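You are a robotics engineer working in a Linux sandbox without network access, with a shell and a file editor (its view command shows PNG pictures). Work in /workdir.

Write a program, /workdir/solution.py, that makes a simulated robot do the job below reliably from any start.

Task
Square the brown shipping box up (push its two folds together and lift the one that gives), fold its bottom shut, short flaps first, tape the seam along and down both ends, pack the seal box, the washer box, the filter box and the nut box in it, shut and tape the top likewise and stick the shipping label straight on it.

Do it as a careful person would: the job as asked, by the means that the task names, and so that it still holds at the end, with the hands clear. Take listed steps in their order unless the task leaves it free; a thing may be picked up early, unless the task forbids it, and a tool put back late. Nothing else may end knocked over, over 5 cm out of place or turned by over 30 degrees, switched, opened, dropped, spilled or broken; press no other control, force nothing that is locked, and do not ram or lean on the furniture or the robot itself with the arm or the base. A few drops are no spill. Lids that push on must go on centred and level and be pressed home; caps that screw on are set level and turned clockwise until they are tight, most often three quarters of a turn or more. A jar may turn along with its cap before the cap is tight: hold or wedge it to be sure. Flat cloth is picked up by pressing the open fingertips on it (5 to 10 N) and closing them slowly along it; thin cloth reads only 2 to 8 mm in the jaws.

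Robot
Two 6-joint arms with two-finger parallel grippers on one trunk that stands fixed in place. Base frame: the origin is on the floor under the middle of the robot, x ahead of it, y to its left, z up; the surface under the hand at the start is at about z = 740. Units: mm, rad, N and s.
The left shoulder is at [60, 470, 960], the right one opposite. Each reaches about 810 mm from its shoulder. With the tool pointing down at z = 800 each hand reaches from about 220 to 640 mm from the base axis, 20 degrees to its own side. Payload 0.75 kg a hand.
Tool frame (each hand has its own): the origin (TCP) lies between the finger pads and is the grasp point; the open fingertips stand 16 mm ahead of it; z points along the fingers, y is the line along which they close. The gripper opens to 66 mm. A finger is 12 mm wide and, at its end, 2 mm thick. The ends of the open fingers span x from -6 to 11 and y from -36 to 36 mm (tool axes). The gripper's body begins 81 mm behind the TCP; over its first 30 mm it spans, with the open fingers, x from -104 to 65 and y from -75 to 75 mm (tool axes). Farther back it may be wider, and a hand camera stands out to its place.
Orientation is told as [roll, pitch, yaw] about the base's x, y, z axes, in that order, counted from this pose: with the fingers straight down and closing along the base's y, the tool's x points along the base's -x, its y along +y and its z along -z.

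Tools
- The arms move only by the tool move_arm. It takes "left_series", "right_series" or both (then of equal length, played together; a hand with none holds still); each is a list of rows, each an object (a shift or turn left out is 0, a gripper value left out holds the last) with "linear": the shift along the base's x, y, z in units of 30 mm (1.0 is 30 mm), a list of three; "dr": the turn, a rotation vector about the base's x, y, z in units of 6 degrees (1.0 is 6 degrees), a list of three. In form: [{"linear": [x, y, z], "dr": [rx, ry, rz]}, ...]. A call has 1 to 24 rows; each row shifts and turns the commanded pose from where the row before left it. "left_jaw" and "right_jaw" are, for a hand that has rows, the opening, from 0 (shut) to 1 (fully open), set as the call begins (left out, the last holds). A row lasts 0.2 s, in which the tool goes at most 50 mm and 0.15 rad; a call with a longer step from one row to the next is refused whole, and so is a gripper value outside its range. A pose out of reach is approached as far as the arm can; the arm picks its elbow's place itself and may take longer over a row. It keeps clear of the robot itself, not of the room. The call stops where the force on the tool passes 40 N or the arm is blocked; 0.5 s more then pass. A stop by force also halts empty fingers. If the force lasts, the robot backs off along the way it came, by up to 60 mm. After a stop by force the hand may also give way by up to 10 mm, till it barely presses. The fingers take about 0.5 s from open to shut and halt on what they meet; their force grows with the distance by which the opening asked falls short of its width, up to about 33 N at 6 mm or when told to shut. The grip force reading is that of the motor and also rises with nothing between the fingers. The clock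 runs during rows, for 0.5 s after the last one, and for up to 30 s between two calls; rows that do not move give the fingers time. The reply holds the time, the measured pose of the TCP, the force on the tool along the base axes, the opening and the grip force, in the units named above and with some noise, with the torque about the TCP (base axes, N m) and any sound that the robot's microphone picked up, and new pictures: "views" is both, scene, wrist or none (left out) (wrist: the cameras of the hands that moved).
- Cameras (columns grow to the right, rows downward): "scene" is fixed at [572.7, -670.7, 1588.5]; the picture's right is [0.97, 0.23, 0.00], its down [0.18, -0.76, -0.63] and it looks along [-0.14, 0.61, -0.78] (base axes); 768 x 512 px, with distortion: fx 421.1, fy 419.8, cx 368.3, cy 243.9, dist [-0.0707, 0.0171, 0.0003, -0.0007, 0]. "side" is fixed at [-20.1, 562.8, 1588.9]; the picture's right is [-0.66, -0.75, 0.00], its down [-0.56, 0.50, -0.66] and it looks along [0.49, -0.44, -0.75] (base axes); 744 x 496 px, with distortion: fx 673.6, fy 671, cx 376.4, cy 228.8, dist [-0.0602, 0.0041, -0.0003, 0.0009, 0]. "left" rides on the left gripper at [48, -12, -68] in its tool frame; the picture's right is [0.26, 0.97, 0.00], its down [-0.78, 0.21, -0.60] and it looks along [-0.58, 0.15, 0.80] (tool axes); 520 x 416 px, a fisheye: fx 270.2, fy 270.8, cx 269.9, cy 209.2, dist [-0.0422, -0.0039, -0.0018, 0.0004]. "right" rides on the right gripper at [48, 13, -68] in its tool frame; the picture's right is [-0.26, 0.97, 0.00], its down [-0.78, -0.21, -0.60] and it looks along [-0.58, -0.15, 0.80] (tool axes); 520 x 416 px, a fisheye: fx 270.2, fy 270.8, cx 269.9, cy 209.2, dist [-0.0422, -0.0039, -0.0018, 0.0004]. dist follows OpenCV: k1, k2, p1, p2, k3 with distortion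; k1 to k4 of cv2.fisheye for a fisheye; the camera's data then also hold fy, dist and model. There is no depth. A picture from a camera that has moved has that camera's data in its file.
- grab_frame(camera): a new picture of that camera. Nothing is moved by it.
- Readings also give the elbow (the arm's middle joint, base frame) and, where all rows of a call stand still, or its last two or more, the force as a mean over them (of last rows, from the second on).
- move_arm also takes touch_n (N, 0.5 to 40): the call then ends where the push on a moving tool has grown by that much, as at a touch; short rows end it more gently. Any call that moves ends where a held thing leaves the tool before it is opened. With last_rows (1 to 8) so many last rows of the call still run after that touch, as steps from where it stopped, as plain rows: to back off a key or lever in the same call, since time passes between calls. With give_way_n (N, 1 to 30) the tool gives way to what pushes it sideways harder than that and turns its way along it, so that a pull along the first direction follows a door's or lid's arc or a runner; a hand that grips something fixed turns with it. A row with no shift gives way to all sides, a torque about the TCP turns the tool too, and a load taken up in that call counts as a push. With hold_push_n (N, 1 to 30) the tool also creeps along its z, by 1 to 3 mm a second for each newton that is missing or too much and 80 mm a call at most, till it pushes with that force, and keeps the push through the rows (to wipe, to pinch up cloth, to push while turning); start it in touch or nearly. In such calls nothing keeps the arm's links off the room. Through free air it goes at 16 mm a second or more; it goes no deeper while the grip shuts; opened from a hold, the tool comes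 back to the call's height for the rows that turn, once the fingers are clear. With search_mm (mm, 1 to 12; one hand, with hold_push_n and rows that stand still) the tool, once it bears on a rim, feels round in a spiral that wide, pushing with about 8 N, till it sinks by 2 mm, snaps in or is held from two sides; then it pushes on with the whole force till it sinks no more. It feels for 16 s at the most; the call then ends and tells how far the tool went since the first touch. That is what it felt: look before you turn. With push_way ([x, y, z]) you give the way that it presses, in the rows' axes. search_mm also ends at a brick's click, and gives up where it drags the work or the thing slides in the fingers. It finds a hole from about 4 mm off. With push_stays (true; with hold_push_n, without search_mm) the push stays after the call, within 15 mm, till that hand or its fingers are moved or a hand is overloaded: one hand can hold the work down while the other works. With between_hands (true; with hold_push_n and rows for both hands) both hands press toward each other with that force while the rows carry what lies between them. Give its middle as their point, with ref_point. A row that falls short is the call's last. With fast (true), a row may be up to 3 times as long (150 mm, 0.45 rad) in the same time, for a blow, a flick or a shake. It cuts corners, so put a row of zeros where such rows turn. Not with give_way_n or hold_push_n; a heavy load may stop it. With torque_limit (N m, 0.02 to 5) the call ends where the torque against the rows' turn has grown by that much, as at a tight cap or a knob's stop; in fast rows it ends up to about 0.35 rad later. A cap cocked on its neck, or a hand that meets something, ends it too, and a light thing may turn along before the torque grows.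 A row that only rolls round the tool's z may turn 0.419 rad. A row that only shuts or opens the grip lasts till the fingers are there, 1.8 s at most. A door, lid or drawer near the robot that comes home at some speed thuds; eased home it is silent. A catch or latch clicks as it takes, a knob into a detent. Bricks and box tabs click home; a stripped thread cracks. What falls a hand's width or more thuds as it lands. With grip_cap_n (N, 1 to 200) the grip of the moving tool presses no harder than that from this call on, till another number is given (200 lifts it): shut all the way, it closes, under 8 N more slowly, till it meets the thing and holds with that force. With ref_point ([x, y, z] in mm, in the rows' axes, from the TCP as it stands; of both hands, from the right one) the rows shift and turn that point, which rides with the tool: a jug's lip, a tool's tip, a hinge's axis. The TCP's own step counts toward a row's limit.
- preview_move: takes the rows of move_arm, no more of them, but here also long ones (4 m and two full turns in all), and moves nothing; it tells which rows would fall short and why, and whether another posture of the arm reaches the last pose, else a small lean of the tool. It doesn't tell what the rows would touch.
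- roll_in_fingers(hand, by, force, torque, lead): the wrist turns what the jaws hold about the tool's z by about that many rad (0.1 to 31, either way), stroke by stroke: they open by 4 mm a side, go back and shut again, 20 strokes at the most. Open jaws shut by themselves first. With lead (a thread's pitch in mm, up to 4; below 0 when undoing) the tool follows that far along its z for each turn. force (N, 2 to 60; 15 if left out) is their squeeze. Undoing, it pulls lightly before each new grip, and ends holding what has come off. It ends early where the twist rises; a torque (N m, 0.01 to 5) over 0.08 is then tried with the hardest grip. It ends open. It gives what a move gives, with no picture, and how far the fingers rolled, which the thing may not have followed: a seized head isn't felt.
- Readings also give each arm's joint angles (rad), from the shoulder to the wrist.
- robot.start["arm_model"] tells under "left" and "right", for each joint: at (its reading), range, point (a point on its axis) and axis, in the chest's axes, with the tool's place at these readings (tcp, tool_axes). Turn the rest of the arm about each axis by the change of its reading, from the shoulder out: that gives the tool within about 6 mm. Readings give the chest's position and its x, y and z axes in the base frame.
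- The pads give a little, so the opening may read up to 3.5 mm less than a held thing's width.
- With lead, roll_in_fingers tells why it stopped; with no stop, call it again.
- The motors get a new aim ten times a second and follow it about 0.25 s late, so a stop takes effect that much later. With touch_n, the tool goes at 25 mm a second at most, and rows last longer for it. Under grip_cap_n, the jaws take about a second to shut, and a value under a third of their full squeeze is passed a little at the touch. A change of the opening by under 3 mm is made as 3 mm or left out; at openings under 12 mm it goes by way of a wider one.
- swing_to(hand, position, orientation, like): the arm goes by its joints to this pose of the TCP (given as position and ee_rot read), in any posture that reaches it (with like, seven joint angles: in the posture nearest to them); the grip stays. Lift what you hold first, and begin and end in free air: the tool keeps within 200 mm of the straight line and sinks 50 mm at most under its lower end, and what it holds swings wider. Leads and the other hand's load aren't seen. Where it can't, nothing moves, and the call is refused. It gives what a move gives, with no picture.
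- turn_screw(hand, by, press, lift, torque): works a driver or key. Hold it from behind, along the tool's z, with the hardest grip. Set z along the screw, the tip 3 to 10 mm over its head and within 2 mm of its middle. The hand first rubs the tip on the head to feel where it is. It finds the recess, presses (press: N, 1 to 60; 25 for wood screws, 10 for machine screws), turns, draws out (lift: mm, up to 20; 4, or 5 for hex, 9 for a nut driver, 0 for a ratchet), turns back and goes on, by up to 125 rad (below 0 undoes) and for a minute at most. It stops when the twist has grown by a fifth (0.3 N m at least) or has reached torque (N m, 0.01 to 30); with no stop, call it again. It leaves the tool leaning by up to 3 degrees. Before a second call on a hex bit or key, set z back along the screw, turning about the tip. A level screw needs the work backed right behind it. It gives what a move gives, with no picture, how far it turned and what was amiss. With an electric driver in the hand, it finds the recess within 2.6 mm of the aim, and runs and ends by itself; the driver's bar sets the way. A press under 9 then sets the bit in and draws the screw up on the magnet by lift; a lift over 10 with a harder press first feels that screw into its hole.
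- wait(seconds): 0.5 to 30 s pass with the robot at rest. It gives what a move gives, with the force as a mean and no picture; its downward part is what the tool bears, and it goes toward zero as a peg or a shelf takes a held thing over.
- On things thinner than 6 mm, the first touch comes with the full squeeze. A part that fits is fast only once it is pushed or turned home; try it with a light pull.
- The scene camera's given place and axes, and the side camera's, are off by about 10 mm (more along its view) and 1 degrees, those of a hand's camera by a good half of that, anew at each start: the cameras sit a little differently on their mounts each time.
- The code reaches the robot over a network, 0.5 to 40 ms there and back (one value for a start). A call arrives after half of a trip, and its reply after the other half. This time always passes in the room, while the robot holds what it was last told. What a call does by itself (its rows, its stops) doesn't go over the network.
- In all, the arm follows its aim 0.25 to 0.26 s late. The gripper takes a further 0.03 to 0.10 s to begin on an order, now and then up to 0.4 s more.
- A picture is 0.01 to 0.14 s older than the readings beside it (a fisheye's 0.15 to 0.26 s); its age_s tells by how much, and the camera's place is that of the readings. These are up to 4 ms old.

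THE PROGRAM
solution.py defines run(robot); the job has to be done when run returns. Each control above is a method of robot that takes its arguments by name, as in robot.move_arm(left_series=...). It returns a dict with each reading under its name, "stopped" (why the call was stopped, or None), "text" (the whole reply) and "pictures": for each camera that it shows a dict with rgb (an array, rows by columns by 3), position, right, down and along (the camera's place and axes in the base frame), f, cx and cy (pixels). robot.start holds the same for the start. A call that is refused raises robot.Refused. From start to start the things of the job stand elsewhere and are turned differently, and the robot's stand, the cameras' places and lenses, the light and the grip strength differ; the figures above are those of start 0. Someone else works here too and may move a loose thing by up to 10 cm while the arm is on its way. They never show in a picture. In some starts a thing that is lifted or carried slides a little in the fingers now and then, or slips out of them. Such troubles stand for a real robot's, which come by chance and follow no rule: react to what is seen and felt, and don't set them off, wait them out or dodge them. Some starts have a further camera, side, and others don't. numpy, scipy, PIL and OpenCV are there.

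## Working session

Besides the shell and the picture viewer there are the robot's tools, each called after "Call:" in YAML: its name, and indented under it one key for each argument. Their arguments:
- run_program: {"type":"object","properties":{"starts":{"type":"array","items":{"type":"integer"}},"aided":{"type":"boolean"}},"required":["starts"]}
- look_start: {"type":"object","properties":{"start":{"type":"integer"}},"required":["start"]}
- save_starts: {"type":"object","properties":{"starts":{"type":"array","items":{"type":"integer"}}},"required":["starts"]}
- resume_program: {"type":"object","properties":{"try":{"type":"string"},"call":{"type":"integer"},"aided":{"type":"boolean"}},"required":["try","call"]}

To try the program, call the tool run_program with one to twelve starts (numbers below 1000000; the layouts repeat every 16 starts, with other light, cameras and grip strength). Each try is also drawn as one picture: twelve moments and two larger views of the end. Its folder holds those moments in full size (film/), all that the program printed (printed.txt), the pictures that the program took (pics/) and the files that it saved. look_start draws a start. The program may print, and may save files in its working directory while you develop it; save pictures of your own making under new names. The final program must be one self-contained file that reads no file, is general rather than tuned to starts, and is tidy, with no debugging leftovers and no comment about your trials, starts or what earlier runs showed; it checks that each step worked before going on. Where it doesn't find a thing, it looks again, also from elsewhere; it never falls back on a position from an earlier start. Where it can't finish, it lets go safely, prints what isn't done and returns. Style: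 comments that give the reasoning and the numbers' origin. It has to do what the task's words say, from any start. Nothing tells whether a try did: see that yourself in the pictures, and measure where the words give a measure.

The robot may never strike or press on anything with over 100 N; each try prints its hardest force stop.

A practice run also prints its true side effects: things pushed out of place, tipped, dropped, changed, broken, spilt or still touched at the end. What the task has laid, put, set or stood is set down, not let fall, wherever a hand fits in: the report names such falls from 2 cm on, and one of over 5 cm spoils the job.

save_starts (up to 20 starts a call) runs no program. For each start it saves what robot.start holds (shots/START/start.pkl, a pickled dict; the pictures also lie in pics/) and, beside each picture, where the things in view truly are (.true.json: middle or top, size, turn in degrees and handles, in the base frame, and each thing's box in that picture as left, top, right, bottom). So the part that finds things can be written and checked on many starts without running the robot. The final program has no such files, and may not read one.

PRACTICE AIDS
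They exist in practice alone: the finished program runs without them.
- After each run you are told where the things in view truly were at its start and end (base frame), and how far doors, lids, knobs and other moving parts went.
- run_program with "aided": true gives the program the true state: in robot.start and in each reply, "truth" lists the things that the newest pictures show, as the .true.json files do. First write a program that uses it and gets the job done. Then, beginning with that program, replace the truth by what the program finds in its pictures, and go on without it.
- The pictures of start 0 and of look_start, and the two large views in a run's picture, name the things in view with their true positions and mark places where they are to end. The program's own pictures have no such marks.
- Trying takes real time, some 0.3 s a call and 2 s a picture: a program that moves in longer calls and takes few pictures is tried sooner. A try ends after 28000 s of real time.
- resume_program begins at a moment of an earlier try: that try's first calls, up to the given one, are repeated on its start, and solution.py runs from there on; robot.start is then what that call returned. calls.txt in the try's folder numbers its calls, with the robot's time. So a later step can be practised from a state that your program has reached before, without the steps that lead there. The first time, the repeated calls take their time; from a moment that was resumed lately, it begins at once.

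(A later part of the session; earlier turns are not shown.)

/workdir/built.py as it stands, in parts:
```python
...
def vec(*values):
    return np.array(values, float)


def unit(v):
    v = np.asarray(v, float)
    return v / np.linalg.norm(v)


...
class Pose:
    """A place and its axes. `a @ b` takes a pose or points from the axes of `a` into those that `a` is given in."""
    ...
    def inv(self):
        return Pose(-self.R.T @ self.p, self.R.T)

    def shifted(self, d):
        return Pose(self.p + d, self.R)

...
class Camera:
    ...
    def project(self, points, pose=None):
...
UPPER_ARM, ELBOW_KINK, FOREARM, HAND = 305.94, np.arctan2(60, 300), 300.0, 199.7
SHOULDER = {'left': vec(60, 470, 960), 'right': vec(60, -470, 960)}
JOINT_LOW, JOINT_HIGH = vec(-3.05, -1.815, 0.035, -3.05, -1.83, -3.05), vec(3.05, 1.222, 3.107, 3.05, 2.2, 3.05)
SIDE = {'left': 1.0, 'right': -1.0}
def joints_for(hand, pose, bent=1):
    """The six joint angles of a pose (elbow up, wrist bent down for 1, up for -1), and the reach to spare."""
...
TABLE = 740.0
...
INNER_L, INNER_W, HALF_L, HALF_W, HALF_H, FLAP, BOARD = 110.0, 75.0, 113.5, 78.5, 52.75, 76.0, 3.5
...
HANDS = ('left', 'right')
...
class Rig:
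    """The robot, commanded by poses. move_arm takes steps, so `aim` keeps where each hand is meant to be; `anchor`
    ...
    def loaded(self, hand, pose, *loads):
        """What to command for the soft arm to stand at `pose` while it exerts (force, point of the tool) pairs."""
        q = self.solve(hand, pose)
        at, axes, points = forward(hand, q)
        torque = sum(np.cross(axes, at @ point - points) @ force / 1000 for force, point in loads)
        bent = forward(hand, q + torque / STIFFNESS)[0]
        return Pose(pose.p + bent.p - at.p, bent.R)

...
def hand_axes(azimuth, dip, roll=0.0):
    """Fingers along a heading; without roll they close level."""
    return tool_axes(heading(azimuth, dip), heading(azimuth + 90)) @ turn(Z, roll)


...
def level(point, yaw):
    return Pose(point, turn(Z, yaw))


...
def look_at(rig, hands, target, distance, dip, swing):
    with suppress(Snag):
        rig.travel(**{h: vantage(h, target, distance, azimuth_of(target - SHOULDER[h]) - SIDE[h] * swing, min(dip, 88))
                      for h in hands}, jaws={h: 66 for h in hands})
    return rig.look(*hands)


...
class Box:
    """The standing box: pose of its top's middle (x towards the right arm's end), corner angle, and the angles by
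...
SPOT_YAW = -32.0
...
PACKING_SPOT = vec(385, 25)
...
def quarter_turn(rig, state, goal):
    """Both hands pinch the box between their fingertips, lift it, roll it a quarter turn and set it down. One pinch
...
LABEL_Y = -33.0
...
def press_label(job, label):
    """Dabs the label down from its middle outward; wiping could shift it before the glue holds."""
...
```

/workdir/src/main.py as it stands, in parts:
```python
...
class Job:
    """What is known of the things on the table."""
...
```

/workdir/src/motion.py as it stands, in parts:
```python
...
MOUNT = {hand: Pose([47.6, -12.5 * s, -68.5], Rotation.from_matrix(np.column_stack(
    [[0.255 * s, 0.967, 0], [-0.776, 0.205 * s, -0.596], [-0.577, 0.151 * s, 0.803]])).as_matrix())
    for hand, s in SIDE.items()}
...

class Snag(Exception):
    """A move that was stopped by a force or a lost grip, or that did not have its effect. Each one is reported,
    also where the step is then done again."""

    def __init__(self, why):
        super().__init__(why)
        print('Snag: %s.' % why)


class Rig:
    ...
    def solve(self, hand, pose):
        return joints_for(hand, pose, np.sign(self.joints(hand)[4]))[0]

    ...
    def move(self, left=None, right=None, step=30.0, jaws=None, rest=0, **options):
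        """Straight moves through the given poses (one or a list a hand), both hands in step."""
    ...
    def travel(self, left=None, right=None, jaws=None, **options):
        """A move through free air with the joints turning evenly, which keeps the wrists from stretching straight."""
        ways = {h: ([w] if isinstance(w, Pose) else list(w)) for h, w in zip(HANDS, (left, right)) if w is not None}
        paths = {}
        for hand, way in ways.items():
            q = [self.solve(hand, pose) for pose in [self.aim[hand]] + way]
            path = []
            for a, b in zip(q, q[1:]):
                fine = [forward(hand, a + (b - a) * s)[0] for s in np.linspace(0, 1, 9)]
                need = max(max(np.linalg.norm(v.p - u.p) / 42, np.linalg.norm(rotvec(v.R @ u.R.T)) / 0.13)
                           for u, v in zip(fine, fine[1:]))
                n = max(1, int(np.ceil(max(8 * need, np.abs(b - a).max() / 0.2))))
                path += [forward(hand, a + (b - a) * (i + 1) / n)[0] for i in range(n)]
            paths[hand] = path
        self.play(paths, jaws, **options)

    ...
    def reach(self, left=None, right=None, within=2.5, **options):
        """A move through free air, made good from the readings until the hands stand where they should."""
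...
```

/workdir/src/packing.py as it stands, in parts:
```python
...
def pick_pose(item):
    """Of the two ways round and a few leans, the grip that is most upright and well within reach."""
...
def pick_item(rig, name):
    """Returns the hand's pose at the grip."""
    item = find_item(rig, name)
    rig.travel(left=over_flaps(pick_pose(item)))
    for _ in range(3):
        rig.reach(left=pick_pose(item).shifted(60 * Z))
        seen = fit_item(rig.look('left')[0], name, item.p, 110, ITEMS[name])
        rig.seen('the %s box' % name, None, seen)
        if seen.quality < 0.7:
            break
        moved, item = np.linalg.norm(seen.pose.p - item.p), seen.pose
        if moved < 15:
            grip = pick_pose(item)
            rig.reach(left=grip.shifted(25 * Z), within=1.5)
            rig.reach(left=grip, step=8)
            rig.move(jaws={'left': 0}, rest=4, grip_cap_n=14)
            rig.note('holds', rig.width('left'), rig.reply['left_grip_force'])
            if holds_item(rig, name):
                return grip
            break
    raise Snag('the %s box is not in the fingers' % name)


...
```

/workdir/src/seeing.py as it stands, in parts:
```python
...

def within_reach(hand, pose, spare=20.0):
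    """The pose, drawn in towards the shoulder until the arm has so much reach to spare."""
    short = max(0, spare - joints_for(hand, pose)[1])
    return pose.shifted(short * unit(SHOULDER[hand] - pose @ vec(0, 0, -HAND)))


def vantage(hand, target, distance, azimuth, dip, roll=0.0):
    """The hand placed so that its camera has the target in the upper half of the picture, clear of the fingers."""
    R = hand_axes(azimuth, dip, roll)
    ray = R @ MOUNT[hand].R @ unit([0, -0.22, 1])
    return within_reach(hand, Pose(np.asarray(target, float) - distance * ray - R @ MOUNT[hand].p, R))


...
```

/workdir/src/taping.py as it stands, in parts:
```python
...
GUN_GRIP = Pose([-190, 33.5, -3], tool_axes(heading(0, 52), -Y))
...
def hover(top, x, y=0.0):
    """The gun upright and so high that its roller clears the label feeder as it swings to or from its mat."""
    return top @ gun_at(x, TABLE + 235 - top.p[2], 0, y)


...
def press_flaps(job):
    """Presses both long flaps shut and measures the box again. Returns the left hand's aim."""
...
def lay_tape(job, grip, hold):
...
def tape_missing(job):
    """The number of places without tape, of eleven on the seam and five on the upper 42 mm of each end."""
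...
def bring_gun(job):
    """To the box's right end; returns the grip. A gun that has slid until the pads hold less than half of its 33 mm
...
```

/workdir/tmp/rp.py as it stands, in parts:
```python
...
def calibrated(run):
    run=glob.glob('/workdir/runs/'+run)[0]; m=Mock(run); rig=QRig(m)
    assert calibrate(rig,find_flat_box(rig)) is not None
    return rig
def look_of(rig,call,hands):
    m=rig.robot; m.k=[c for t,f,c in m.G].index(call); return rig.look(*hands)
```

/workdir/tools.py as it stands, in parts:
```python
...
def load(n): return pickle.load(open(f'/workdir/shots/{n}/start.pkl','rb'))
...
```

View /workdir/tmp/v.png

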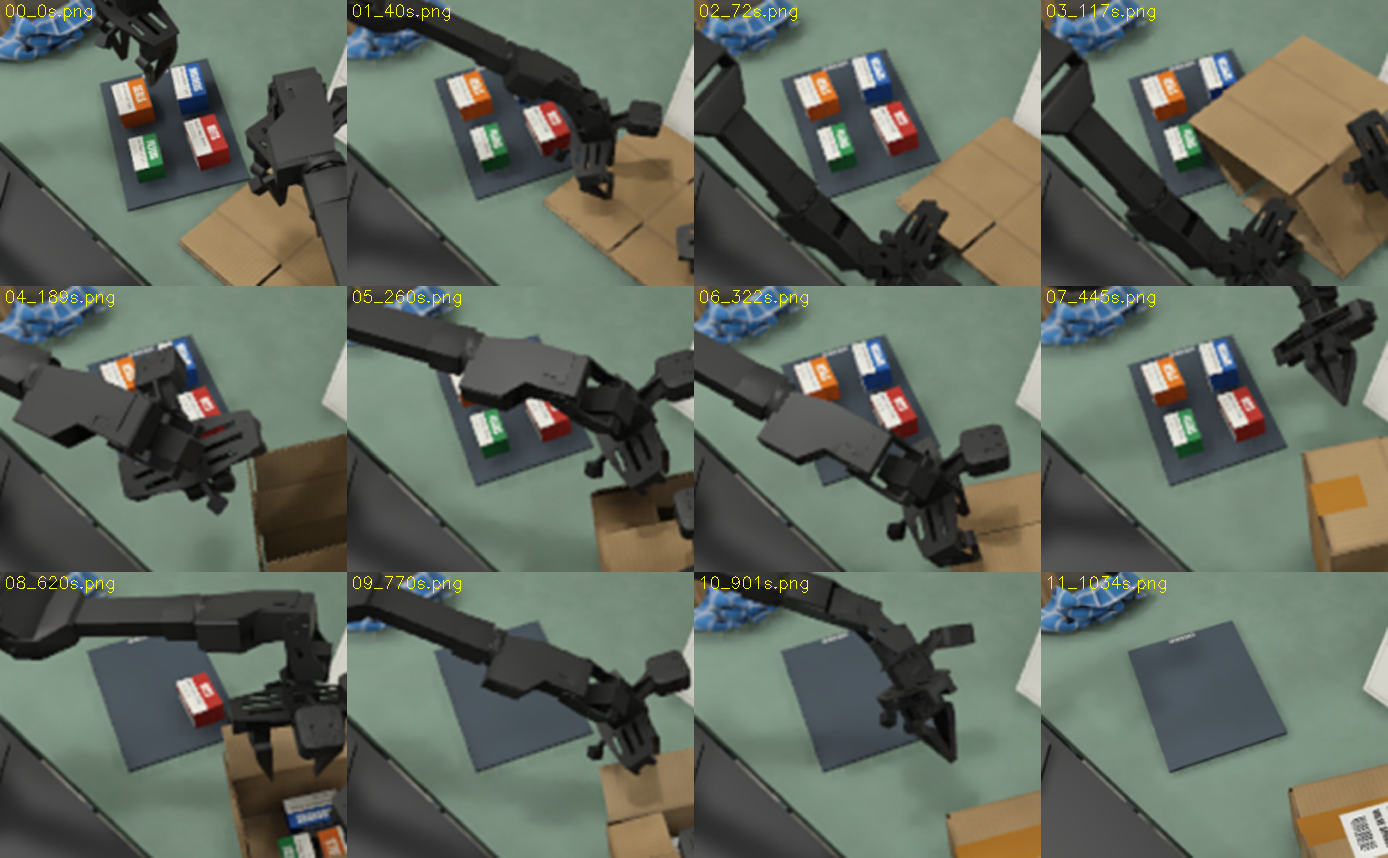

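```bash
cd /workdir && cat src/squaring.py
```

```text
from seeing import *

# ---- Squaring the box up and standing it bottom up ----

# Turned like this, the box has one long side to each shoulder, and the gun can pass both its ends.
SPOT_YAW = -32.0
# The corner angle from which the shut fingers fit under the leaning end wall.
AJAR = 32


def survey(job):
    """Calibrates the arms, and chooses the spot for the work: wholly on the table, and clear of the gun."""
    rig = job.rig
    for _ in range(3):
        job.lying = calibrate(rig, find_flat_box(rig))
        if job.lying is not None:
            break
    else:
        raise Trouble('the cameras could not be calibrated')
    edge = find_table_edge(rig)
    job.gun = job.idle = see_gun(rig, Pose([590, -380, TABLE + 35]), 400)
    job.spot = vec(np.clip(edge + 130, 380, 415), max(-45, job.gun.p[1] + 256))


def flat_press(frame, height):
    """The hands over the flat box, which reaches from y = -260 to 110 in its frame."""
    return {h: frame @ tip_pose(vec(-30, y, height), hand_axes(-SIDE[h] * 48, 77), TIP)
            for h, y in (('left', 50), ('right', -190))}


def slide_flat(rig, flat, goal):
    """Both hands press their open fingertips on the flat box, which grips them better than the table, and move it."""
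    start, end = lying_frame(flat), lying_frame(goal)
    # A half open box is pressed flat again on the way down.
    rig.travel(**flat_press(start, 80 + 2 * INNER_W * np.sin(np.radians(flat[4]))))
    rig.reach(**flat_press(start, 30))
    drag = 4 * capped(end.p - start.p, 10) / 10
    for frame, force in ((start, -5 * Z), (end, drag - 5 * Z)):
        rig.move(**{h: rig.loaded(h, p, (force, TIP)) for h, p in flat_press(frame, 12).items()}, step=8)
    rig.move(**flat_press(end, 25), step=8)
    rig.anchor(*HANDS)
    rig.rise(TABLE + 120, *HANDS)


def flat_goal(job):
    """The nearest place where both fingertips find table beside the flat box and the right hand clears the gun."""
    x, y, z, yaw, corner = job.lying
    y = max(min(y, 110), job.gun.p[1] + np.interp(job.gun.p[0], [560, 600], [452, 432]))
    return vec(np.clip(x, 472, 478), y, z, np.clip(yaw, -3, 2), min(corner, 12))


def place_flat(job):
    for _ in range(4):
        job.lying = see_lying_box(job.rig, job.lying)
        goal = flat_goal(job)
        job.rig.note('flat', job.lying, goal)
        if np.all(np.abs(goal - job.lying) < [8, 8, 1, 3, 1]):
            return
        slide_flat(job.rig, job.lying, goal)
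    job.lying = see_lying_box(job.rig, job.lying)


def spatula(point, azimuth, dip, width):
    """The hand with one finger above the other and the lower fingertip at `point`."""
    R = tool_axes(heading(azimuth, dip), heading(azimuth, dip - 90))
    return tip_pose(point, R, (3, -max(2, width / 2 + 1), 16))


def clamp_pose(frame, x, z):
    return frame @ spatula(vec(x, -20, z), -4, 45, 0)


def wedge_pose(frame, y, z):
    return frame @ spatula(vec(-75, y, z), 95, 63, 66)


def lifting_pose(frame, angle, shut):
    """The right fingertip on the end wall, which turns up about the fold between the two lower panels."""
    a = np.radians(angle)
    radius = 125 if shut else np.interp(angle, [0, 30, 80], [145, 144, 138])
    point = vec(np.interp(angle, [10, 60], [-75, -40]), -INNER_L - radius * np.cos(a) - 3 * np.sin(a),
                2 + radius * np.sin(a) - 3 * min(0, np.cos(a)))
    azimuth, dip = np.interp(angle, [60, 130], [95, 82]), np.interp(angle, [10, 50], [63, 47])
    return first_in_reach('right', [frame @ spatula(point, azimuth - 1.5 * k, dip - k, 0 if shut else 66) for k in range(14)])


def close_look(job, hand):
    """The lying box as this hand's own camera sees it from where it is, which takes the arm's last errors out."""
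    views = job.rig.look(hand)
    fit = Fit(views, [views[0].cardboard()], lying_box, job.lying, [10, 10, 4, 3, 0], reaches=(30, 20, 12, 6, 4, 3))
    job.rig.seen('the lying box ' + hand, views, fit)
    if fit.quality < 0.45:
        raise Snag('the box is not where it was')
    return lying_frame(fit.x)


def press_down(rig, hand, pose, force):
    """Presses the fingertip on what lies at `pose`; returns how much higher it has come to rest."""
    rig.move(**{hand: rig.loaded(hand, pose, (-force * Z, TIP)).shifted(-3 * Z)}, step=4)
    return rig.pose(hand).p[2] - pose.p[2]


def clamp_flap(job):
    """The lower long flap stands out 4 mm from under the short flap above it. The left fingertip comes in at the
    height of the gap between the two until it nudges the box, and presses on that ledge. Returns the height of the
    hand with the tip on the bare table."""
    rig = job.rig
    # In a box that has begun to open, the finger can go farther in under the short flap.
    deeper = np.interp(job.lying[4], [5, 15], [0, 10])
    for height in (5.5, 7.0, 4.5):
        rig.reach(left=clamp_pose(lying_frame(job.lying), -146, 30))
        frame = close_look(job, 'left')
        rig.reach(left=clamp_pose(frame, -140, 10), step=10)
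        frame = frame.shifted(press_down(rig, 'left', clamp_pose(frame, -140, 0), 4) * Z)
        rig.move(left=clamp_pose(frame, -140, 12), step=6)
        for x in (-134, -128, -122):
            rig.reach(left=clamp_pose(frame, x + deeper, height + deeper / 3), within=1.0, step=4)
        # Pressed harder, the thin fingertip digs into the board's edge and stays caught in it.
        rest = press_down(rig, 'left', clamp_pose(frame, deeper - 119.5, 0), 2.5)
        rig.note('  rest', frame.inv() @ (rig.pose('left') @ vec(3, -2, 16)))
        if 1.8 < rest < 6.5:
            return clamp_pose(frame, 0, 0).p[2]
        release_flap(rig, frame)
    raise Snag('the fingertip missed the flap')


def release_flap(rig, frame):
    rig.move(left=rig.pose('left').shifted(3 * Z), step=5)
    rig.move(left=rig.aim['left'].shifted(frame.R @ vec(-30, 0, 24)), step=10)
    rig.anchor('left')


def swing_wall(rig, frame, start, end, shut):
    angles = np.linspace(start, end, int(abs(end - start) / 8) + 2)[1:]
    rig.move(right=[lifting_pose(frame, a, shut) for a in angles], step=12)


def strip_off(rig, frame, angle):
    """A box that has got away from the left fingertip may hang on the right one, caught between two flaps. It is laid
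    down again and held flat while that finger is drawn out."""
    release_flap(rig, frame)
    swing_wall(rig, frame, angle, 4, False)
    rig.move(left=rig.aim['left'].shifted(150 * Z))
    rig.travel(left=flat_press(frame, 150)['left'], jaws={'left': 66})
    rig.move(left=rig.loaded('left', flat_press(frame, 12)['left'], (-8 * Z, TIP)), step=12)
    rig.move(right=[wedge_pose(frame, -295, 12), wedge_pose(frame, -295, 80)], step=12)
    rig.move(left=flat_press(frame, 100)['left'])


def lift_fold(job, floor):
    """The right finger's pad presses against the right fold, which lies 5 mm over the table, and carries it up."""
    rig = job.rig
    rig.reach(right=wedge_pose(lying_frame(job.lying), -285, 30))
    frame = close_look(job, 'right')
    rig.reach(right=wedge_pose(frame, -278, 10), step=10)
    frame = frame.shifted(press_down(rig, 'right', wedge_pose(frame, -278, 0), 6) * Z)
    rig.move(right=wedge_pose(frame, -278, 8), step=6)
    for y in (-268, -257):
        rig.reach(right=wedge_pose(frame, y, 2.5), within=1.5, step=5)
    rig.note('  in', frame.inv() @ (rig.pose('right') @ vec(3, -34, 16)))
    for start, end in ((0, 30), (30, 65), (65, 82), (82, 100)):
        swing_wall(rig, frame, start, end, False)
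        if rig.pose('left').p[2] < floor + 1.2:
            strip_off(rig, frame, end)
            raise Snag('the box has got away from the left fingertip')
    rig.wait(10)
    # The hand lets the wall spring back, to about half of its angle; leaving earlier would drag the box along.
    swing_wall(rig, frame, 100, 43, False)
    rig.move(right=[rig.aim['right'].shifted(frame.R @ vec(0, -25, z)) for z in (10, 60)], step=15)


def overfold(job, depth):
    """The creases spring back by about 45 degrees, so the shut fingertips lay the wall over by that much too far."""
    rig, frame, corner = job.rig, lying_frame(job.lying), job.lying[4]
    start = lifting_pose(frame, corner - 14, True)
    rig.travel(right=start.shifted(frame.R @ vec(0, -40, 60)), jaws={'right': 0})
    rig.reach(right=[start.shifted(frame.R @ vec(0, -25, 0)), start])
    swing_wall(rig, frame, corner - 14, depth, True)
    rig.note('deep')
    rig.wait(20)
    swing_wall(rig, frame, depth, 60, True)


def see_corner(job, hands):
    job.rig.rise(TABLE + 220, *hands)
    job.lying = see_lying_box(job.rig, job.lying, hands)
    return job.lying[4]


def open_up(job):
    """The left hand holds the left fold's side down; the right one pushes its fold towards it and lifts it."""
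    rig, depth = job.rig, 135
    if job.lying[4] > 90:
        return rig.wait(20)
    if job.lying[4] < AJAR or job.lying[4] < 60 and np.any(np.abs(flat_goal(job) - job.lying) > [50, 50, 1, 18, 1]):
        place_flat(job)
    frame = lying_frame(job.lying)
    rig.travel(left=clamp_pose(frame, -160, 130), right=wedge_pose(frame, -285, 170), jaws={'left': 0, 'right': 66})
    floor = clamp_flap(job)
    if job.lying[4] < AJAR:
        lift_fold(job, floor)
    for _ in range(3):
        if rig.pose('left').p[2] < floor + 1.2 or not AJAR <= see_corner(job, ['right']) < 86:
            break
        depth = 135 if job.lying[4] < 65 else min(150, depth + 91 - job.lying[4])
        overfold(job, depth)
    release_flap(rig, frame)


def square_box(job):
    for _ in range(5):
        try:
            open_up(job)
        except Snag:
            withdraw(job.rig, TABLE + 220)
        if 83 < see_corner(job, HANDS) < 103:
            return
    raise Trouble('the box could not be squared up')


def lying_pose(values):
    """The lying box's middle and axes: x along it, y up, z away from the robot."""
    corner = np.radians(values[4])
    return lying_frame(values) @ Pose([0, -INNER_W * np.cos(corner), BOARD + INNER_W * np.sin(corner)], LYING)


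def tip_up(job):
    """The left hand takes the upper long flap at the near end and stands the box on its far end, bottom up."""
    rig = job.rig
    box = lying_pose(job.lying)
    grip = Pose([25 - INNER_W * np.cos(np.radians(job.lying[4])), 76.75, -102], tool_axes(turn(Y, -25) @ Z, Y))
    way, swing = [], SPOT_YAW + 90 - job.lying[3]
    for s in np.linspace(0, 1, 10):
        R = turn(Z, s * swing) @ box.R @ turn(X, 90 * s)
        xy = box.p[:2] + (job.spot - box.p[:2]) * min(1, 1.5 * s)
        way.append(Pose([*xy, TABLE + 12 + 127 * abs(R[2, 2]) + HALF_W * abs(R[2, 1])], R) @ grip)
    park(rig, 'right')
    rig.travel(left=(box @ grip @ Pose(-70 * Z)).shifted(90 * Z), jaws={'left': 66})
    rig.reach(left=box @ grip @ Pose(-60 * Z))
    rig.reach(left=box @ grip, step=15)
    rig.move(jaws={'left': 0}, rest=4)
    rig.note('pinched', rig.width('left'))
    if rig.width('left') < 1:
        raise Snag('the flap is not between the fingers')
    rig.move(left=way[0], step=10)
    rig.move(left=way[1:], step=20)
    rig.move(left=way[-1].shifted(-12 * Z), step=8, rest=2)
    rig.note('down')
    rig.move(jaws={'left': 50}, rest=3)
    rig.move(left=rig.aim['left'] @ Pose(-70 * Z), step=20)


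def stand_up(job):
    """A box that has slid out of the fingers on the way has either come to stand or fallen back."""
    rig = job.rig
    job.box = Box(level([*job.spot, TABLE + 127 + HALF_H], SPOT_YAW), 180 - job.lying[4], np.zeros(4), 0)
    for _ in range(4):
        try:
            tip_up(job)
        except Snag:
            withdraw(rig, job.box.top.p[2] + 115)
        with suppress(Trouble):
            return see_box(job)
        see_corner(job, HANDS)
    raise Trouble('the box could not be stood up')
```

```bash
cd /workdir && python3 - <<'EOF'
import json,glob
for s in range(16):
    T={}
    for f in sorted(glob.glob('/workdir/shots/%d/pics/*.true.json'%s)):
        d=json.load(open(f))
        for t in (d if isinstance(d,list) else d.get('things',d)): T[t['name']]=t
    def g(n): 
        t=T.get(n); return '%s y%s %s'%(t['centre'][:2],t['yaw'],t['size'][:2]) if t else None
    print(s,'box',g('brown shipping box'),'| order',g('order board'),'| gun board',g('tape gun board'))
EOF
```

```text
0 box [438.0, 69.0] y-101.0 [220.0, 101.0] | order [519.0, 392.0] y-136.0 [200.0, 300.0] | gun board None
1 box [388.0, 7.0] y-77.0 [220.0, 101.0] | order [514.0, 342.0] y-102.0 [200.0, 300.0] | gun board None
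2 box [431.0, -61.0] y-94.0 [220.0, 101.0] | order None | gun board None
3 box [445.0, 50.0] y-110.0 [220.0, 101.0] | order None | gun board None
4 box [410.0, 50.0] y-90.0 [220.0, 101.0] | order None | gun board None
5 box [500.0, 33.0] y-88.0 [220.0, 101.0] | order [542.0, 343.0] y11.0 [200.0, 300.0] | gun board None
6 box [422.0, 221.0] y-107.0 [220.0, 101.0] | order None | gun board None
7 box [420.0, 195.0] y-105.0 [220.0, 101.0] | order [384.0, 507.0] y0.0 [200.0, 300.0] | gun board None
8 box [499.0, 9.0] y-95.0 [220.0, 101.0] | order None | gun board None
9 box [447.0, 26.0] y-81.0 [220.0, 101.0] | order None | gun board None
10 box [427.0, 35.0] y-90.0 [220.0, 101.0] | order None | gun board None
11 box [429.0, 104.0] y-94.0 [220.0, 101.0] | order [505.0, 418.0] y88.0 [200.0, 300.0] | gun board None
12 box [402.0, 85.0] y-107.0 [220.0, 101.0] | order None | gun board None
13 box [473.0, 56.0] y-108.0 [220.0, 101.0] | order [458.0, 315.0] y-82.0 [200.0, 300.0] | gun board None
14 box [410.0, 100.0] y-90.0 [220.0, 101.0] | order None | gun board None
15 box [489.0, -34.0] y-106.0 [220.0, 101.0] | order None | gun board None
```

```bash
cd /workdir && cat src/labelling.py && sed -n '/^class Camera/,/^class Fit/p' src/vision.py | head -150
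```

```text
from packing import *

# ---- Labelling ----

# The label's axes: origin in its middle, x along it and away from the end that overhangs the feeder.
# One finger goes under that end's right corner and one over it.
LABEL_GRIP = tip_pose(vec(-46, -26, 0), turn(Y, 22) @ hand_axes(55, 0, 90), (2, 0, 11))
# The label goes on the near flap, where the hand reaches it and its 76 mm are still wholly on the top.
LABEL_Y = -33.0


def push_out(job):
    """The hand that lays the label reaches back over the robot's platform unless the box stands 395 mm out."""
    rig, top = job.rig, job.box.top
    way = (400 - top.p[0]) / top.R[0, 1]
    if way > 12:
        top = top @ Pose(-ALONG * X)
        rig.travel(right=(top @ back_stop(25)).shifted(70 * Z), jaws={'right': 60})
        rig.reach(right=top @ back_stop(15))
        rig.move(right=top @ back_stop(-way), step=8)
        rig.move(right=(top @ back_stop(25 - way)).shifted(70 * Z))
        job.box.top = job.box.top @ Pose(way * Y)
    see_box(job)


def take_label(job):
    """The feeder is sought beside the gun's mat."""
    rig, centre = job.rig, job.gun @ vec(-100, -85, 0)
    centre[2] = FEEDER
    label = sight(rig, ['right'], centre, lambda views: fit_label(views[0], centre, 160, range(-40, 41, 8)),
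                  'the label', 230, 88).pose
    grip = (label @ LABEL_GRIP).shifted(4 * Z)
    ready = grip @ Pose(-45 * Z)
    rig.travel(right=ready.shifted(90 * Z), jaws={'right': 30})
    rig.reach(right=ready)
    view, = rig.look('right')
    again = Sighting(view, view.white(), LABEL_HALF, 1, label, 1)
    rig.seen('the label', None, again)
    if again.quality < 0.7 or apart(again.pose, label)[0] > 9:
        raise Snag('the label is not where it was')
    rig.reach(right=grip, step=10)
    rig.move(jaws={'right': 0}, rest=4, grip_cap_n=200)
    rig.move(right=[grip.shifted(45 * Z), grip.shifted(vec(-20, 0, 130))], step=12)


def hanging_label(held):
    """The label as six strips that droop like a beam. Values: shift and turn of the held end, slope of the free one."""
    def shape(v):
        slope = 22 + (v[:, 6:] - 22) * (1 - (1 - np.arange(6) / 5) ** 3)
        R = turns(Y, slope.ravel()).reshape(-1, 6, 3, 3)
        along = R[..., 0] * LABEL_HALF[0] / 3
        return placed(Slabs(np.cumsum(along, 1) - along / 2, R, [LABEL_HALF / [6, 1, 1]] * 6), held, v)
    return shape


def label_askew(rig):
    """The label sags and turns between the pads. Returns the angle by which its free end hangs to the side."""
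    views = rig.look('left')
    held = rig.pose('right') @ LABEL_GRIP.inv() @ Pose([-LABEL_HALF[0], 0, 4])
    fit = locate(views, [views[0].white()], hanging_label(held), [[0, 0, 0, -6, 0, yaw, 42] for yaw in (0, 12, -12)],
                 [6, 6, 3, 5, 4, 10, 10], [15, 15, 0, 0, 0, 25, 0], enough=0.7, spacing=4)
    rig.seen('the label held', views, fit)
    if fit.found < 25:
        raise Snag('the label is not between the fingers')
    first, *_, last = held.inv() @ hanging_label(held)(fit.x[None]).p[0]
    return np.degrees(np.arcsin((last - first)[1] / (LABEL_HALF[0] * 5 / 3)))


def lay_label(job):
    """The free end touches first and sticks; the hand then comes down and back, so that the label lies out flat."""
    rig, top = job.rig, job.box.top @ Pose(LABEL_Y * Y)

    def at(x, z, y=0):
        return top @ Pose([x, y, z]) @ LABEL_GRIP

    # The wrist has to roll over on the way, which tips the hand down; the label must stay above the feeder meanwhile.
    first, last = (rig.solve('right', pose) for pose in (rig.aim['right'], at(14, 105)))
    way = [forward('right', first + (last - first) * s)[0] for s in (0.15, 0.3, 0.5, 0.7, 0.85)]
    rig.travel(right=[Pose([*pose.p[:2], FEEDER + 195], pose.R) for pose in way] + [at(14, 105)],
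               left=vantage('left', top @ vec(0, 0, 70), 230, -40, 88))
    rig.reach(right=at(14, 105))
    askew = label_askew(rig)
    rig.note('askew', askew)
    rig.packed(top)
    top = top @ Pose().turned(turn(Z, -askew), vec(*LABEL_GRIP.p[:2], 0))
    rig.reach(right=at(14, 80))
    rig.reach(right=at(13, 50), step=6)
    rig.reach(right=at(2, 20), step=6)
    rig.move(jaws={'right': 12}, rest=3)
    rig.move(right=at(-3, 25, -30), step=6)
    rig.move(right=at(2, 80, -90), step=12)


def label_on_box(job):
    """The label's pose, if it lies on the box's top."""
    rig, top = job.rig, see_box(job).top
    rig.travel(left=vantage('left', top.p, 280, -40, 92))
    seen = fit_label(rig.look('left')[0], top.p, 70, azimuth_of(top.R[:, 0]) + np.arange(-40, 41, 8))
    rig.seen('the label', None, seen)
    rig.packed(top)
    return level([*seen.pose.p[:2], top.p[2]], azimuth_of(seen.pose.R[:, 0])) if seen.quality > 0.7 else None


def press_label(job, label):
    """Dabs the label down from its middle outward; wiping could shift it before the glue holds."""
    rig, R = job.rig, hand_axes(90, 66)
    park(rig, 'left')
    rig.travel(right=label @ touching(40 * Z, Z, R, 20), jaws={'right': 20})
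    for x in (0, 40, -40):
        for y in (0, 27, -27):
            dab = label @ touching(vec(x, y, 0), Z, R, 20)
            rig.move(right=dab.shifted(14 * Z), step=15)
            with suppress(Snag):
                rig.move(right=rig.loaded('right', dab, (-5 * Z, TIP)), step=8)
            rig.note('dab', (label.inv() @ (rig.pose('right') @ TIP))[2], rig.force('right')[2])
            rig.move(right=dab.shifted(14 * Z), step=15)


def stick_label(job):
    for _ in range(4):
        try:
            push_out(job)
            take_label(job)
            lay_label(job)
        except Snag:
            withdraw(job.rig, job.box.top.p[2] + 115)
        label = label_on_box(job)
        if label:
            break
    else:
        raise Trouble('the label could not be laid on the box')
    press_label(job, label)
    label = label_on_box(job)
    if not label or apart(label, job.box.top)[1] > 7:
        raise Trouble('the label does not lie straight on the box')
```

```bash
cd /workdir && cat > tmp/audit.py <<'EOF'
import sys,traceback,itertools,collections,io,contextlib
sys.path.insert(0,'/workdir/src')
from main import *
import main,seeing,squaring,closing,taping,turning,packing,labelling
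LOG=collections.defaultdict(list); CASE=[None]
class A(Rig):
    def __init__(s):
        s.aim={h:Pose([320,400*SIDE[h],1100],hand_axes(-20*SIDE[h],75)) for h in HANDS}; s.reply={'right_grip_force':30,'left_grip_force':30,'text':'heard: rip'}; s.views=[]; s.w=21
    def pose(s,h): return s.aim[h]
    def joints(s,h): return joints_for(h,s.aim[h],1)[0]
    def width(s,h): return s.w
    def wait(s,t): pass
    def look(s,*h): return []
    def note(s,*a): pass
    seen=gunlog=griplog=packed=note
    def rolled(s,f): return 0
    def force(s,h): return np.zeros(3)
    def rec(s,ways,kind):
        fr=[f for f in traceback.extract_stack() if '/src/' in f.filename and 'motion' not in f.filename]
        fr=[f for f in fr if f.name not in ('roll','carry')]
        for h,p in ways.items():
            r=[joints_for(h,q,1) for q in p]
            LOG[(fr[-1].name,fr[-1].lineno,h,kind)].append((min(x[1] for x in r),min(np.degrees(((JOINT_HIGH-JOINT_LOW)/2-np.abs(x[0]-(JOINT_HIGH+JOINT_LOW)/2))[[0,1,2,4]]).min() for x in r),CASE[0]))
            s.aim[h]=p[-1]
    def play(s,paths,jaws=None,**o): s.rec(paths,'move')
    def travel(s,left=None,right=None,jaws=None,**o):
        s.rec({h:([w] if isinstance(w,Pose) else list(w)) for h,w in zip(HANDS,(left,right)) if w is not None},'travel')
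def see_box(job,*a,**k):
    look_at(job.rig,k.get('hands',HANDS),job.box.top.p,370,72,18); return job.box
for m in (seeing,squaring,closing,taping,turning,packing,labelling): m.see_box=see_box
taping.take_gun=lambda job:None
taping.see_grip=lambda *a:GUN_GRIP
taping.taped=lambda *a:np.ones(3,bool)
labelling.label_askew=lambda rig:0
for x,y,yaw in itertools.product(eval(sys.argv[1]),eval(sys.argv[2]),eval(sys.argv[3])):
  for z,under in ((TABLE+127+HALF_H,0),(TABLE+2*HALF_H,90)):
    CASE[0]=(x,y,yaw,round(z))
    job=Job(A()); job.spot=vec(x,y)
    top=level([x,y,z],yaw); job.box=Box(top,90,np.zeros(4),under)
    def tape(job):
        hold=press_flaps(job); grip=bring_gun(job); lay_tape(job,grip,hold); job.rig.travel(right=hover(job.box.top,140,-100)@grip); tape_missing(job)
    steps=[drag_to_spot,fold_short_flaps,fold_near_flap,fold_far_flap,tape]
    if under==0: steps.append(lambda job:quarter_turn(job.rig,vec(x,y,yaw,0),vec(*(job.spot+PACKING_SPOT)/2-[15,0],SPOT_YAW,1)))
    else: steps+= [push_out,lay_label,lambda job:press_label(job,job.box.top@Pose(LABEL_Y*Y))]
    for st in steps:
        with contextlib.redirect_stdout(io.StringIO()):
            try: st(job)
            except Snag as e: LOG[('SNAG '+str(e),0,'','')].append((0,0,CASE[0]))
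for k,v in LOG.items():
    sp=np.array([a[0] for a in v]); jm=np.array([a[1] for a in v])
    if sp.min()<12 or jm.min()<2: print(k,'spare min %.0f at %s share<5: %.2f'%(sp.min(),v[sp.argmin()][2],np.mean(sp<5)),'| joint %.0f at %s'%(jm.min(),v[jm.argmin()][2]))
EOF
time ./py tmp/audit.py '[370,400,428]' '[-55,-30,-5]' '[-36,-28]'
```

```text
Traceback (most recent call last):
  File "/workdir/tmp/audit.py", line 47, in <module>
    try: st(job)
         ~~^^^^^
  File "/workdir/tmp/audit.py", line 41, in tape
    hold=press_flaps(job); grip=bring_gun(job); lay_tape(job,grip,hold); job.rig.travel(right=hover(job.box.top,140,-100)@grip); tape_missing(job)
                                                                         ~~~~~~~~~~~~~~^^^^^^^^^^^^^^^^^^^^^^^^^^^^^^^^^^^^^^^^
  File "/workdir/tmp/audit.py", line 27, in travel
    s.rec({h:([w] if isinstance(w,Pose) else list(w)) for h,w in zip(HANDS,(left,right)) if w is not None},'travel')
    ~~~~~^^^^^^^^^^^^^^^^^^^^^^^^^^^^^^^^^^^^^^^^^^^^^^^^^^^^^^^^^^^^^^^^^^^^^^^^^^^^^^^^^^^^^^^^^^^^^^^^^^^^^^^^^^^
  File "/workdir/tmp/audit.py", line 23, in rec
    LOG[(fr[-1].name,fr[-1].lineno,h,kind)].append((min(x[1] for x in r),min(np.degrees(((JOINT_HIGH-JOINT_LOW)/2-np.abs(x[0]-(JOINT_HIGH+JOINT_LOW)/2))[[0,1,2,4]]).min() for x in r),CASE[0]))
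         ~~^^^^
IndexError: list index out of range

real	0m0.570s
user	0m0.655s
sys	0m0.053s
```

```bash
cd /workdir && sed -i "s#fr=\[f for f in fr if f.name not in ('roll','carry')\]#fr=[f for f in fr if f.name not in ('roll','carry')] or traceback.extract_stack()[-3:-2]#" tmp/audit.py && time ./py tmp/audit.py '[370,400,428]' '[-55,-30,-5]' '[-36,-28]'
```

```text
('fold_short_flaps', 70, 'right', 'travel') spare min -20 at (428, -5, -36, 920) share<5: 0.22 | joint 9 at (428, -30, -36, 920)
('fold_short_flaps', 71, 'right', 'move') spare min -14 at (428, -5, -36, 920) share<5: 0.11 | joint 9 at (428, -30, -36, 920)
('fold_short_flaps', 72, 'right', 'move') spare min -9 at (428, -5, -36, 920) share<5: 0.11 | joint 9 at (428, -5, -36, 920)
('fold_short_flaps', 76, 'right', 'move') spare min -6 at (428, -5, -36, 920) share<5: 0.03 | joint 7 at (428, -5, -36, 920)
('fold_short_flaps', 79, 'right', 'move') spare min -35 at (428, -5, -36, 920) share<5: 0.39 | joint 8 at (428, -5, -36, 846)
('bring_gun', 288, 'right', 'travel') spare min 3 at (428, -5, -36, 920) share<5: 0.11 | joint 20 at (428, -5, -36, 920)
('tape_missing', 273, 'right', 'travel') spare min -5 at (428, -5, -36, 920) share<5: 0.06 | joint 9 at (428, -5, -36, 920)
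('quarter_turn', 59, 'left', 'travel') spare min 1 at (428, -55, -36, 920) share<5: 0.06 | joint 4 at (428, -55, -36, 920)
('quarter_turn', 61, 'left', 'move') spare min 4 at (428, -55, -36, 920) share<5: 0.06 | joint 4 at (428, -55, -36, 920)
('SNAG the box is not between the fingertips', 0, '', '') spare min 0 at (370, -55, -36, 920) share<5: 1.00 | joint 0 at (370, -55, -36, 920)
real	0m3.990s
user	0m4.100s
sys	0m0.056s
```

```bash
cd /workdir && python3 - <<'EOF'
s=open('tmp/audit.py').read()
s=s.replace("    for st in steps:\n","    for st in steps:\n        job.box.top=top\n")
s=s.replace("    def wait(s,t): pass\n","    def wait(s,t): pass\n    def loaded(s,h,p,*l): return p if any(f.name=='quarter_turn' for f in traceback.extract_stack()) else Rig.loaded(s,h,p,*l)\n")
open('tmp/audit.py','w').write(s)
EOF
./py tmp/audit.py '[370,400,428]' '[-55,-30,-5]' '[-36,-32,-28]'; echo; echo "nearer:"; ./py tmp/audit.py '[370,400,415]' '[-55,-30]' '[-36,-32,-28]'
```

```text
('fold_short_flaps', 70, 'right', 'travel') spare min -31 at (428, -5, -28, 920) share<5: 0.22 | joint 8 at (428, -5, -28, 846)
('fold_short_flaps', 71, 'right', 'move') spare min -25 at (428, -5, -28, 920) share<5: 0.15 | joint 7 at (428, -5, -28, 846)
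('fold_short_flaps', 72, 'right', 'move') spare min -21 at (428, -5, -28, 920) share<5: 0.15 | joint 9 at (428, -30, -28, 920)
('fold_short_flaps', 76, 'right', 'move') spare min -14 at (428, -5, -28, 920) share<5: 0.04 | joint 5 at (428, -5, -28, 920)
('fold_short_flaps', 79, 'right', 'move') spare min -41 at (428, -5, -28, 920) share<5: 0.37 | joint 5 at (428, -5, -28, 846)
('bring_gun', 288, 'right', 'travel') spare min -12 at (428, -5, -28, 920) share<5: 0.11 | joint 9 at (428, -30, -28, 920)
('down_left_end', 183, 'right', 'move') spare min 11 at (370, -5, -36, 920) share<5: 0.00 | joint 13 at (370, -5, -36, 846)
('down_left_end', 186, 'right', 'move') spare min 10 at (400, -5, -36, 920) share<5: 0.00 | joint 13 at (370, -5, -36, 846)
('tape_missing', 273, 'right', 'travel') spare min -21 at (428, -5, -28, 920) share<5: 0.11 | joint 9 at (428, -55, -28, 920)
('quarter_turn', 59, 'left', 'travel') spare min 1 at (428, -55, -36, 920) share<5: 0.04 | joint 4 at (428, -55, -36, 920)
('quarter_turn', 61, 'left', 'move') spare min 4 at (428, -55, -36, 920) share<5: 0.04 | joint 4 at (428, -55, -36, 920)

nearer:
('fold_short_flaps', 70, 'right', 'travel') spare min -9 at (415, -30, -28, 920) share<5: 0.11 | joint 9 at (415, -30, -28, 920)
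('fold_short_flaps', 71, 'right', 'move') spare min -2 at (415, -30, -28, 920) share<5: 0.03 | joint 9 at (415, -30, -28, 920)
('fold_short_flaps', 72, 'right', 'move') spare min 2 at (415, -30, -28, 920) share<5: 0.03 | joint 18 at (415, -30, -28, 920)
('fold_short_flaps', 76, 'right', 'move') spare min 12 at (415, -30, -28, 920) share<5: 0.00 | joint 17 at (415, -30, -28, 846)
('fold_short_flaps', 79, 'right', 'move') spare min -17 at (415, -30, -28, 920) share<5: 0.19 | joint 9 at (400, -30, -32, 920)
('bring_gun', 288, 'right', 'travel') spare min 7 at (415, -30, -28, 920) share<5: 0.00 | joint 27 at (415, -30, -28, 920)
('tape_missing', 273, 'right', 'travel') spare min 0 at (415, -30, -28, 920) share<5: 0.03 | joint 11 at (415, -30, -28, 920)
```

```bash
cd /workdir && python3 - <<'EOF'
import re
def sub(f,a,b):
    s=open(f).read(); assert s.count(a)==1,(f,a,s.count(a)); open(f,'w').write(s.replace(a,b))
wr='''def within_reach(hand, pose, spare=20.0):
    """The pose, drawn in towards the shoulder until the arm has so much reach to spare."""
    short = max(0, spare - joints_for(hand, pose)[1])
    return pose.shifted(short * unit(SHOULDER[hand] - pose @ vec(0, 0, -HAND)))


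'''
sub('src/seeing.py',wr,'')
sub('src/motion.py','class Snag(Exception):',wr+'class Snag(Exception):')
sub('src/seeing.py','return within_reach(hand, Pose(np.asarray(target, float) - distance * ray - R @ MOUNT[hand].p, R))','return Pose(np.asarray(target, float) - distance * ray - R @ MOUNT[hand].p, R)')
sub('src/motion.py','''        """A move through free air with the joints turning evenly, which keeps the wrists from stretching straight."""
''','''        """A move through free air with the joints turning evenly, which keeps the wrists from stretching straight.
        On the way to a pose at its full stretch the arm stalls far short of it, so such poses are drawn in."""
''')
sub('src/motion.py','''            q = [self.solve(hand, pose) for pose in [self.aim[hand]] + way]
''','''            q = [self.solve(hand, self.aim[hand])] + [self.solve(hand, within_reach(hand, pose)) for pose in way]
''')
sub('src/packing.py','''            grip = pick_pose(item)
            rig.reach(left=grip.shifted(25 * Z), within=1.5)
            rig.reach(left=grip, step=8)
''','''            grip = pick_pose(item)
            # Coming in along the fingers keeps the lower fingertip of a leaning hand off the item's edge.
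            rig.reach(left=grip @ Pose(-25 * Z), within=1.5)
            rig.move(left=grip, step=8)
            # The tips go 13 mm under the item's top, so a hand that stays 10 mm higher rests on it.
            if rig.pose('left').p[2] > grip.p[2] + 10:
                break
            rig.reach(left=grip)
''')
s=open('tmp/audit.py').read()
s=s.replace("if sp.min()<12 or jm.min()<2","if sp.min()<(20 if k[3]=='travel' else 0) or jm.min()<2")
s=s.replace("    else: steps+= [push_out,","    else: steps+= [splay_flaps,push_out,")
open('tmp/audit.py','w').write(s)
EOF
grep -n "vantage(" src/*.py; ./py tmp/audit.py '[370,385,400]' '[-50,-30]' '[-35,-32,-29]' | grep -v "look_at\|lay_label"; sed -n '/^class View/,/^class [A-Z]/p' src/vision.py | head -90
```

```text
src/labelling.py:80:               left=vantage('left', top @ vec(0, 0, 70), 230, -40, 88))
src/labelling.py:97:    rig.travel(left=vantage('left', top.p, 280, -40, 92))
src/packing.py:142:        rig.travel(left=vantage('left', top @ slot_pose(name).p, 300, -40, 92))
src/seeing.py:7:def vantage(hand, target, distance, azimuth, dip, roll=0.0):
src/seeing.py:34:        rig.travel(**{h: vantage(h, target, distance, azimuth_of(target - SHOULDER[h]) - SIDE[h] * swing, min(dip, 88))
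src/seeing.py:106:        rig.travel(**{h: vantage(h, flat_middle(flat), 330, *CALIBRATION_LOOKS[h][k]) for h in HANDS}, jaws=OPEN)
src/taping.py:273:    rig.travel(left=vantage('left', top @ vec(-HALF_L, 0, -30), 240, -32, 64),
('fold_short_flaps', 70, 'right', 'travel') spare min 6 at (400, -30, -29, 920) share<5: 0.00 | joint 24 at (400, -30, -29, 920)
('fold_short_flaps', 79, 'right', 'move') spare min -5 at (400, -30, -29, 920) share<5: 0.11 | joint 9 at (400, -30, -32, 920)
('tape_missing', 273, 'right', 'travel') spare min 17 at (400, -30, -29, 920) share<5: 0.00 | joint 27 at (400, -30, -29, 920)
class View(Camera):
    """A picture with the colour measures that tell the things apart. They use the logarithms of red and of blue over
    green, which do not change with brightness: brown board has about (0.2, -0.36), white (0, -0.07), and the green
    table less red than either. `slack` says how far (mm, degrees) the camera may be from its given place."""

    def __init__(self, pic, slack, cast=(0.0, 0.0)):
        super().__init__(pic)
        self.pic = pic
        self.slack = np.repeat([slack[0], np.radians(slack[1])], 3)
        self.image = cv2.GaussianBlur(self.rgb.astype(np.float32), (0, 0), 0.8)
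        r, g, b = np.moveaxis(np.log(self.image + 6), -1, 0)
        self.red, self.blue = r - g - cast[0], b - g - cast[1]
        self.light = self.image.max(-1)
        # What is dark and grey may be a finger, which hides what is behind it.
        self.known = np.maximum(ramp(self.light, 40, 75), ramp(np.abs(r - b), 0.15, 0.3) * ramp(self.light, 12, 25))

    def showing(self, rgb, slack):
        return View(dict(self.pic, rgb=rgb), slack)

    def cardboard(self):
        return ramp(self.red - self.blue, 0.18, 0.32) * ramp(self.red, -0.02, 0.06) * ramp(self.red, 0.75, 0.55)

    def warm(self):
        """The orange tape and the gun's red."""
        return ramp(self.red - self.blue, 0.68, 0.85)

    def coloured(self, hue, least=0.4):
        """Colour of a hue, given as the logarithms of red and of blue over green, at more than `least` of its strength."""
        along = (self.red * hue[0] + self.blue * hue[1]) / (hue @ hue)
        across = np.abs(self.red * hue[1] - self.blue * hue[0]) / (hue @ hue)
        return ramp(along, least, least + 0.15) * ramp(across / np.maximum(along, 0.1), 0.5, 0.35)

    def white(self):
        grey = ramp(np.abs(self.red - 0.03), 0.15, 0.09) * ramp(np.abs(self.blue + 0.07), 0.22, 0.15)
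        return grey * ramp(self.light, 90, 135)

    def table(self):
        return ramp(self.red, -0.05, -0.1) * ramp(self.blue, 0.1, 0.03) * self.known


class Slabs:
```

```bash
cd /workdir && cat > tmp/d408d.py <<'EOF'
import sys; sys.path.insert(0,"/workdir/tmp")
from rp import *
np.set_printoptions(precision=0,suppress=True)
rig=calibrated('108_start408')
v=look_of(rig,289,HANDS)[1]; im=v.rgb.copy()
cases=[(385,-35,-32),(415,-45,-32),(428,-34,-30),(443,-28,-26),(440,-5,-26)]
cols=[(255,255,255),(0,255,0),(255,255,0),(255,0,0),(255,0,255)]
for (x,y,yaw),c in zip(cases,cols):
    top=level([x,y,919],yaw); P=within_reach('right',top@Pose([185,-30,90],hand_axes(120,64)))
    eye=P@rig.mount['right']; print(x,y,yaw,'tcp',top.inv()@P.p,'eye',top.inv()@eye.p)
    pts=np.array([[HALF_L,yy,-z] for z in (14,28,42) for yy in (-37,-20,0,20,37)],float)
    for u in v.project(top@pts,eye): cv2.circle(im,(int(u[0]),int(u[1])),2,c,-1)
cv2.imwrite('tmp/v.png',cv2.resize(im,None,fx=1.6,fy=1.6)[...,::-1])
EOF
./py tmp/d408d.py
```

```text
385 -35 -32 tcp [185. -30.  90.] eye [209. -93. 129.]
415 -45 -32 tcp [185. -30.  90.] eye [209. -93. 129.]
428 -34 -30 tcp [174. -46.  82.] eye [ 197. -109.  121.]
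443 -28 -26 tcp [154. -67.  71.] eye [ 178. -131.  110.]
440 -5 -26 tcp [152. -74.  69.] eye [ 175. -137.  108.]
```

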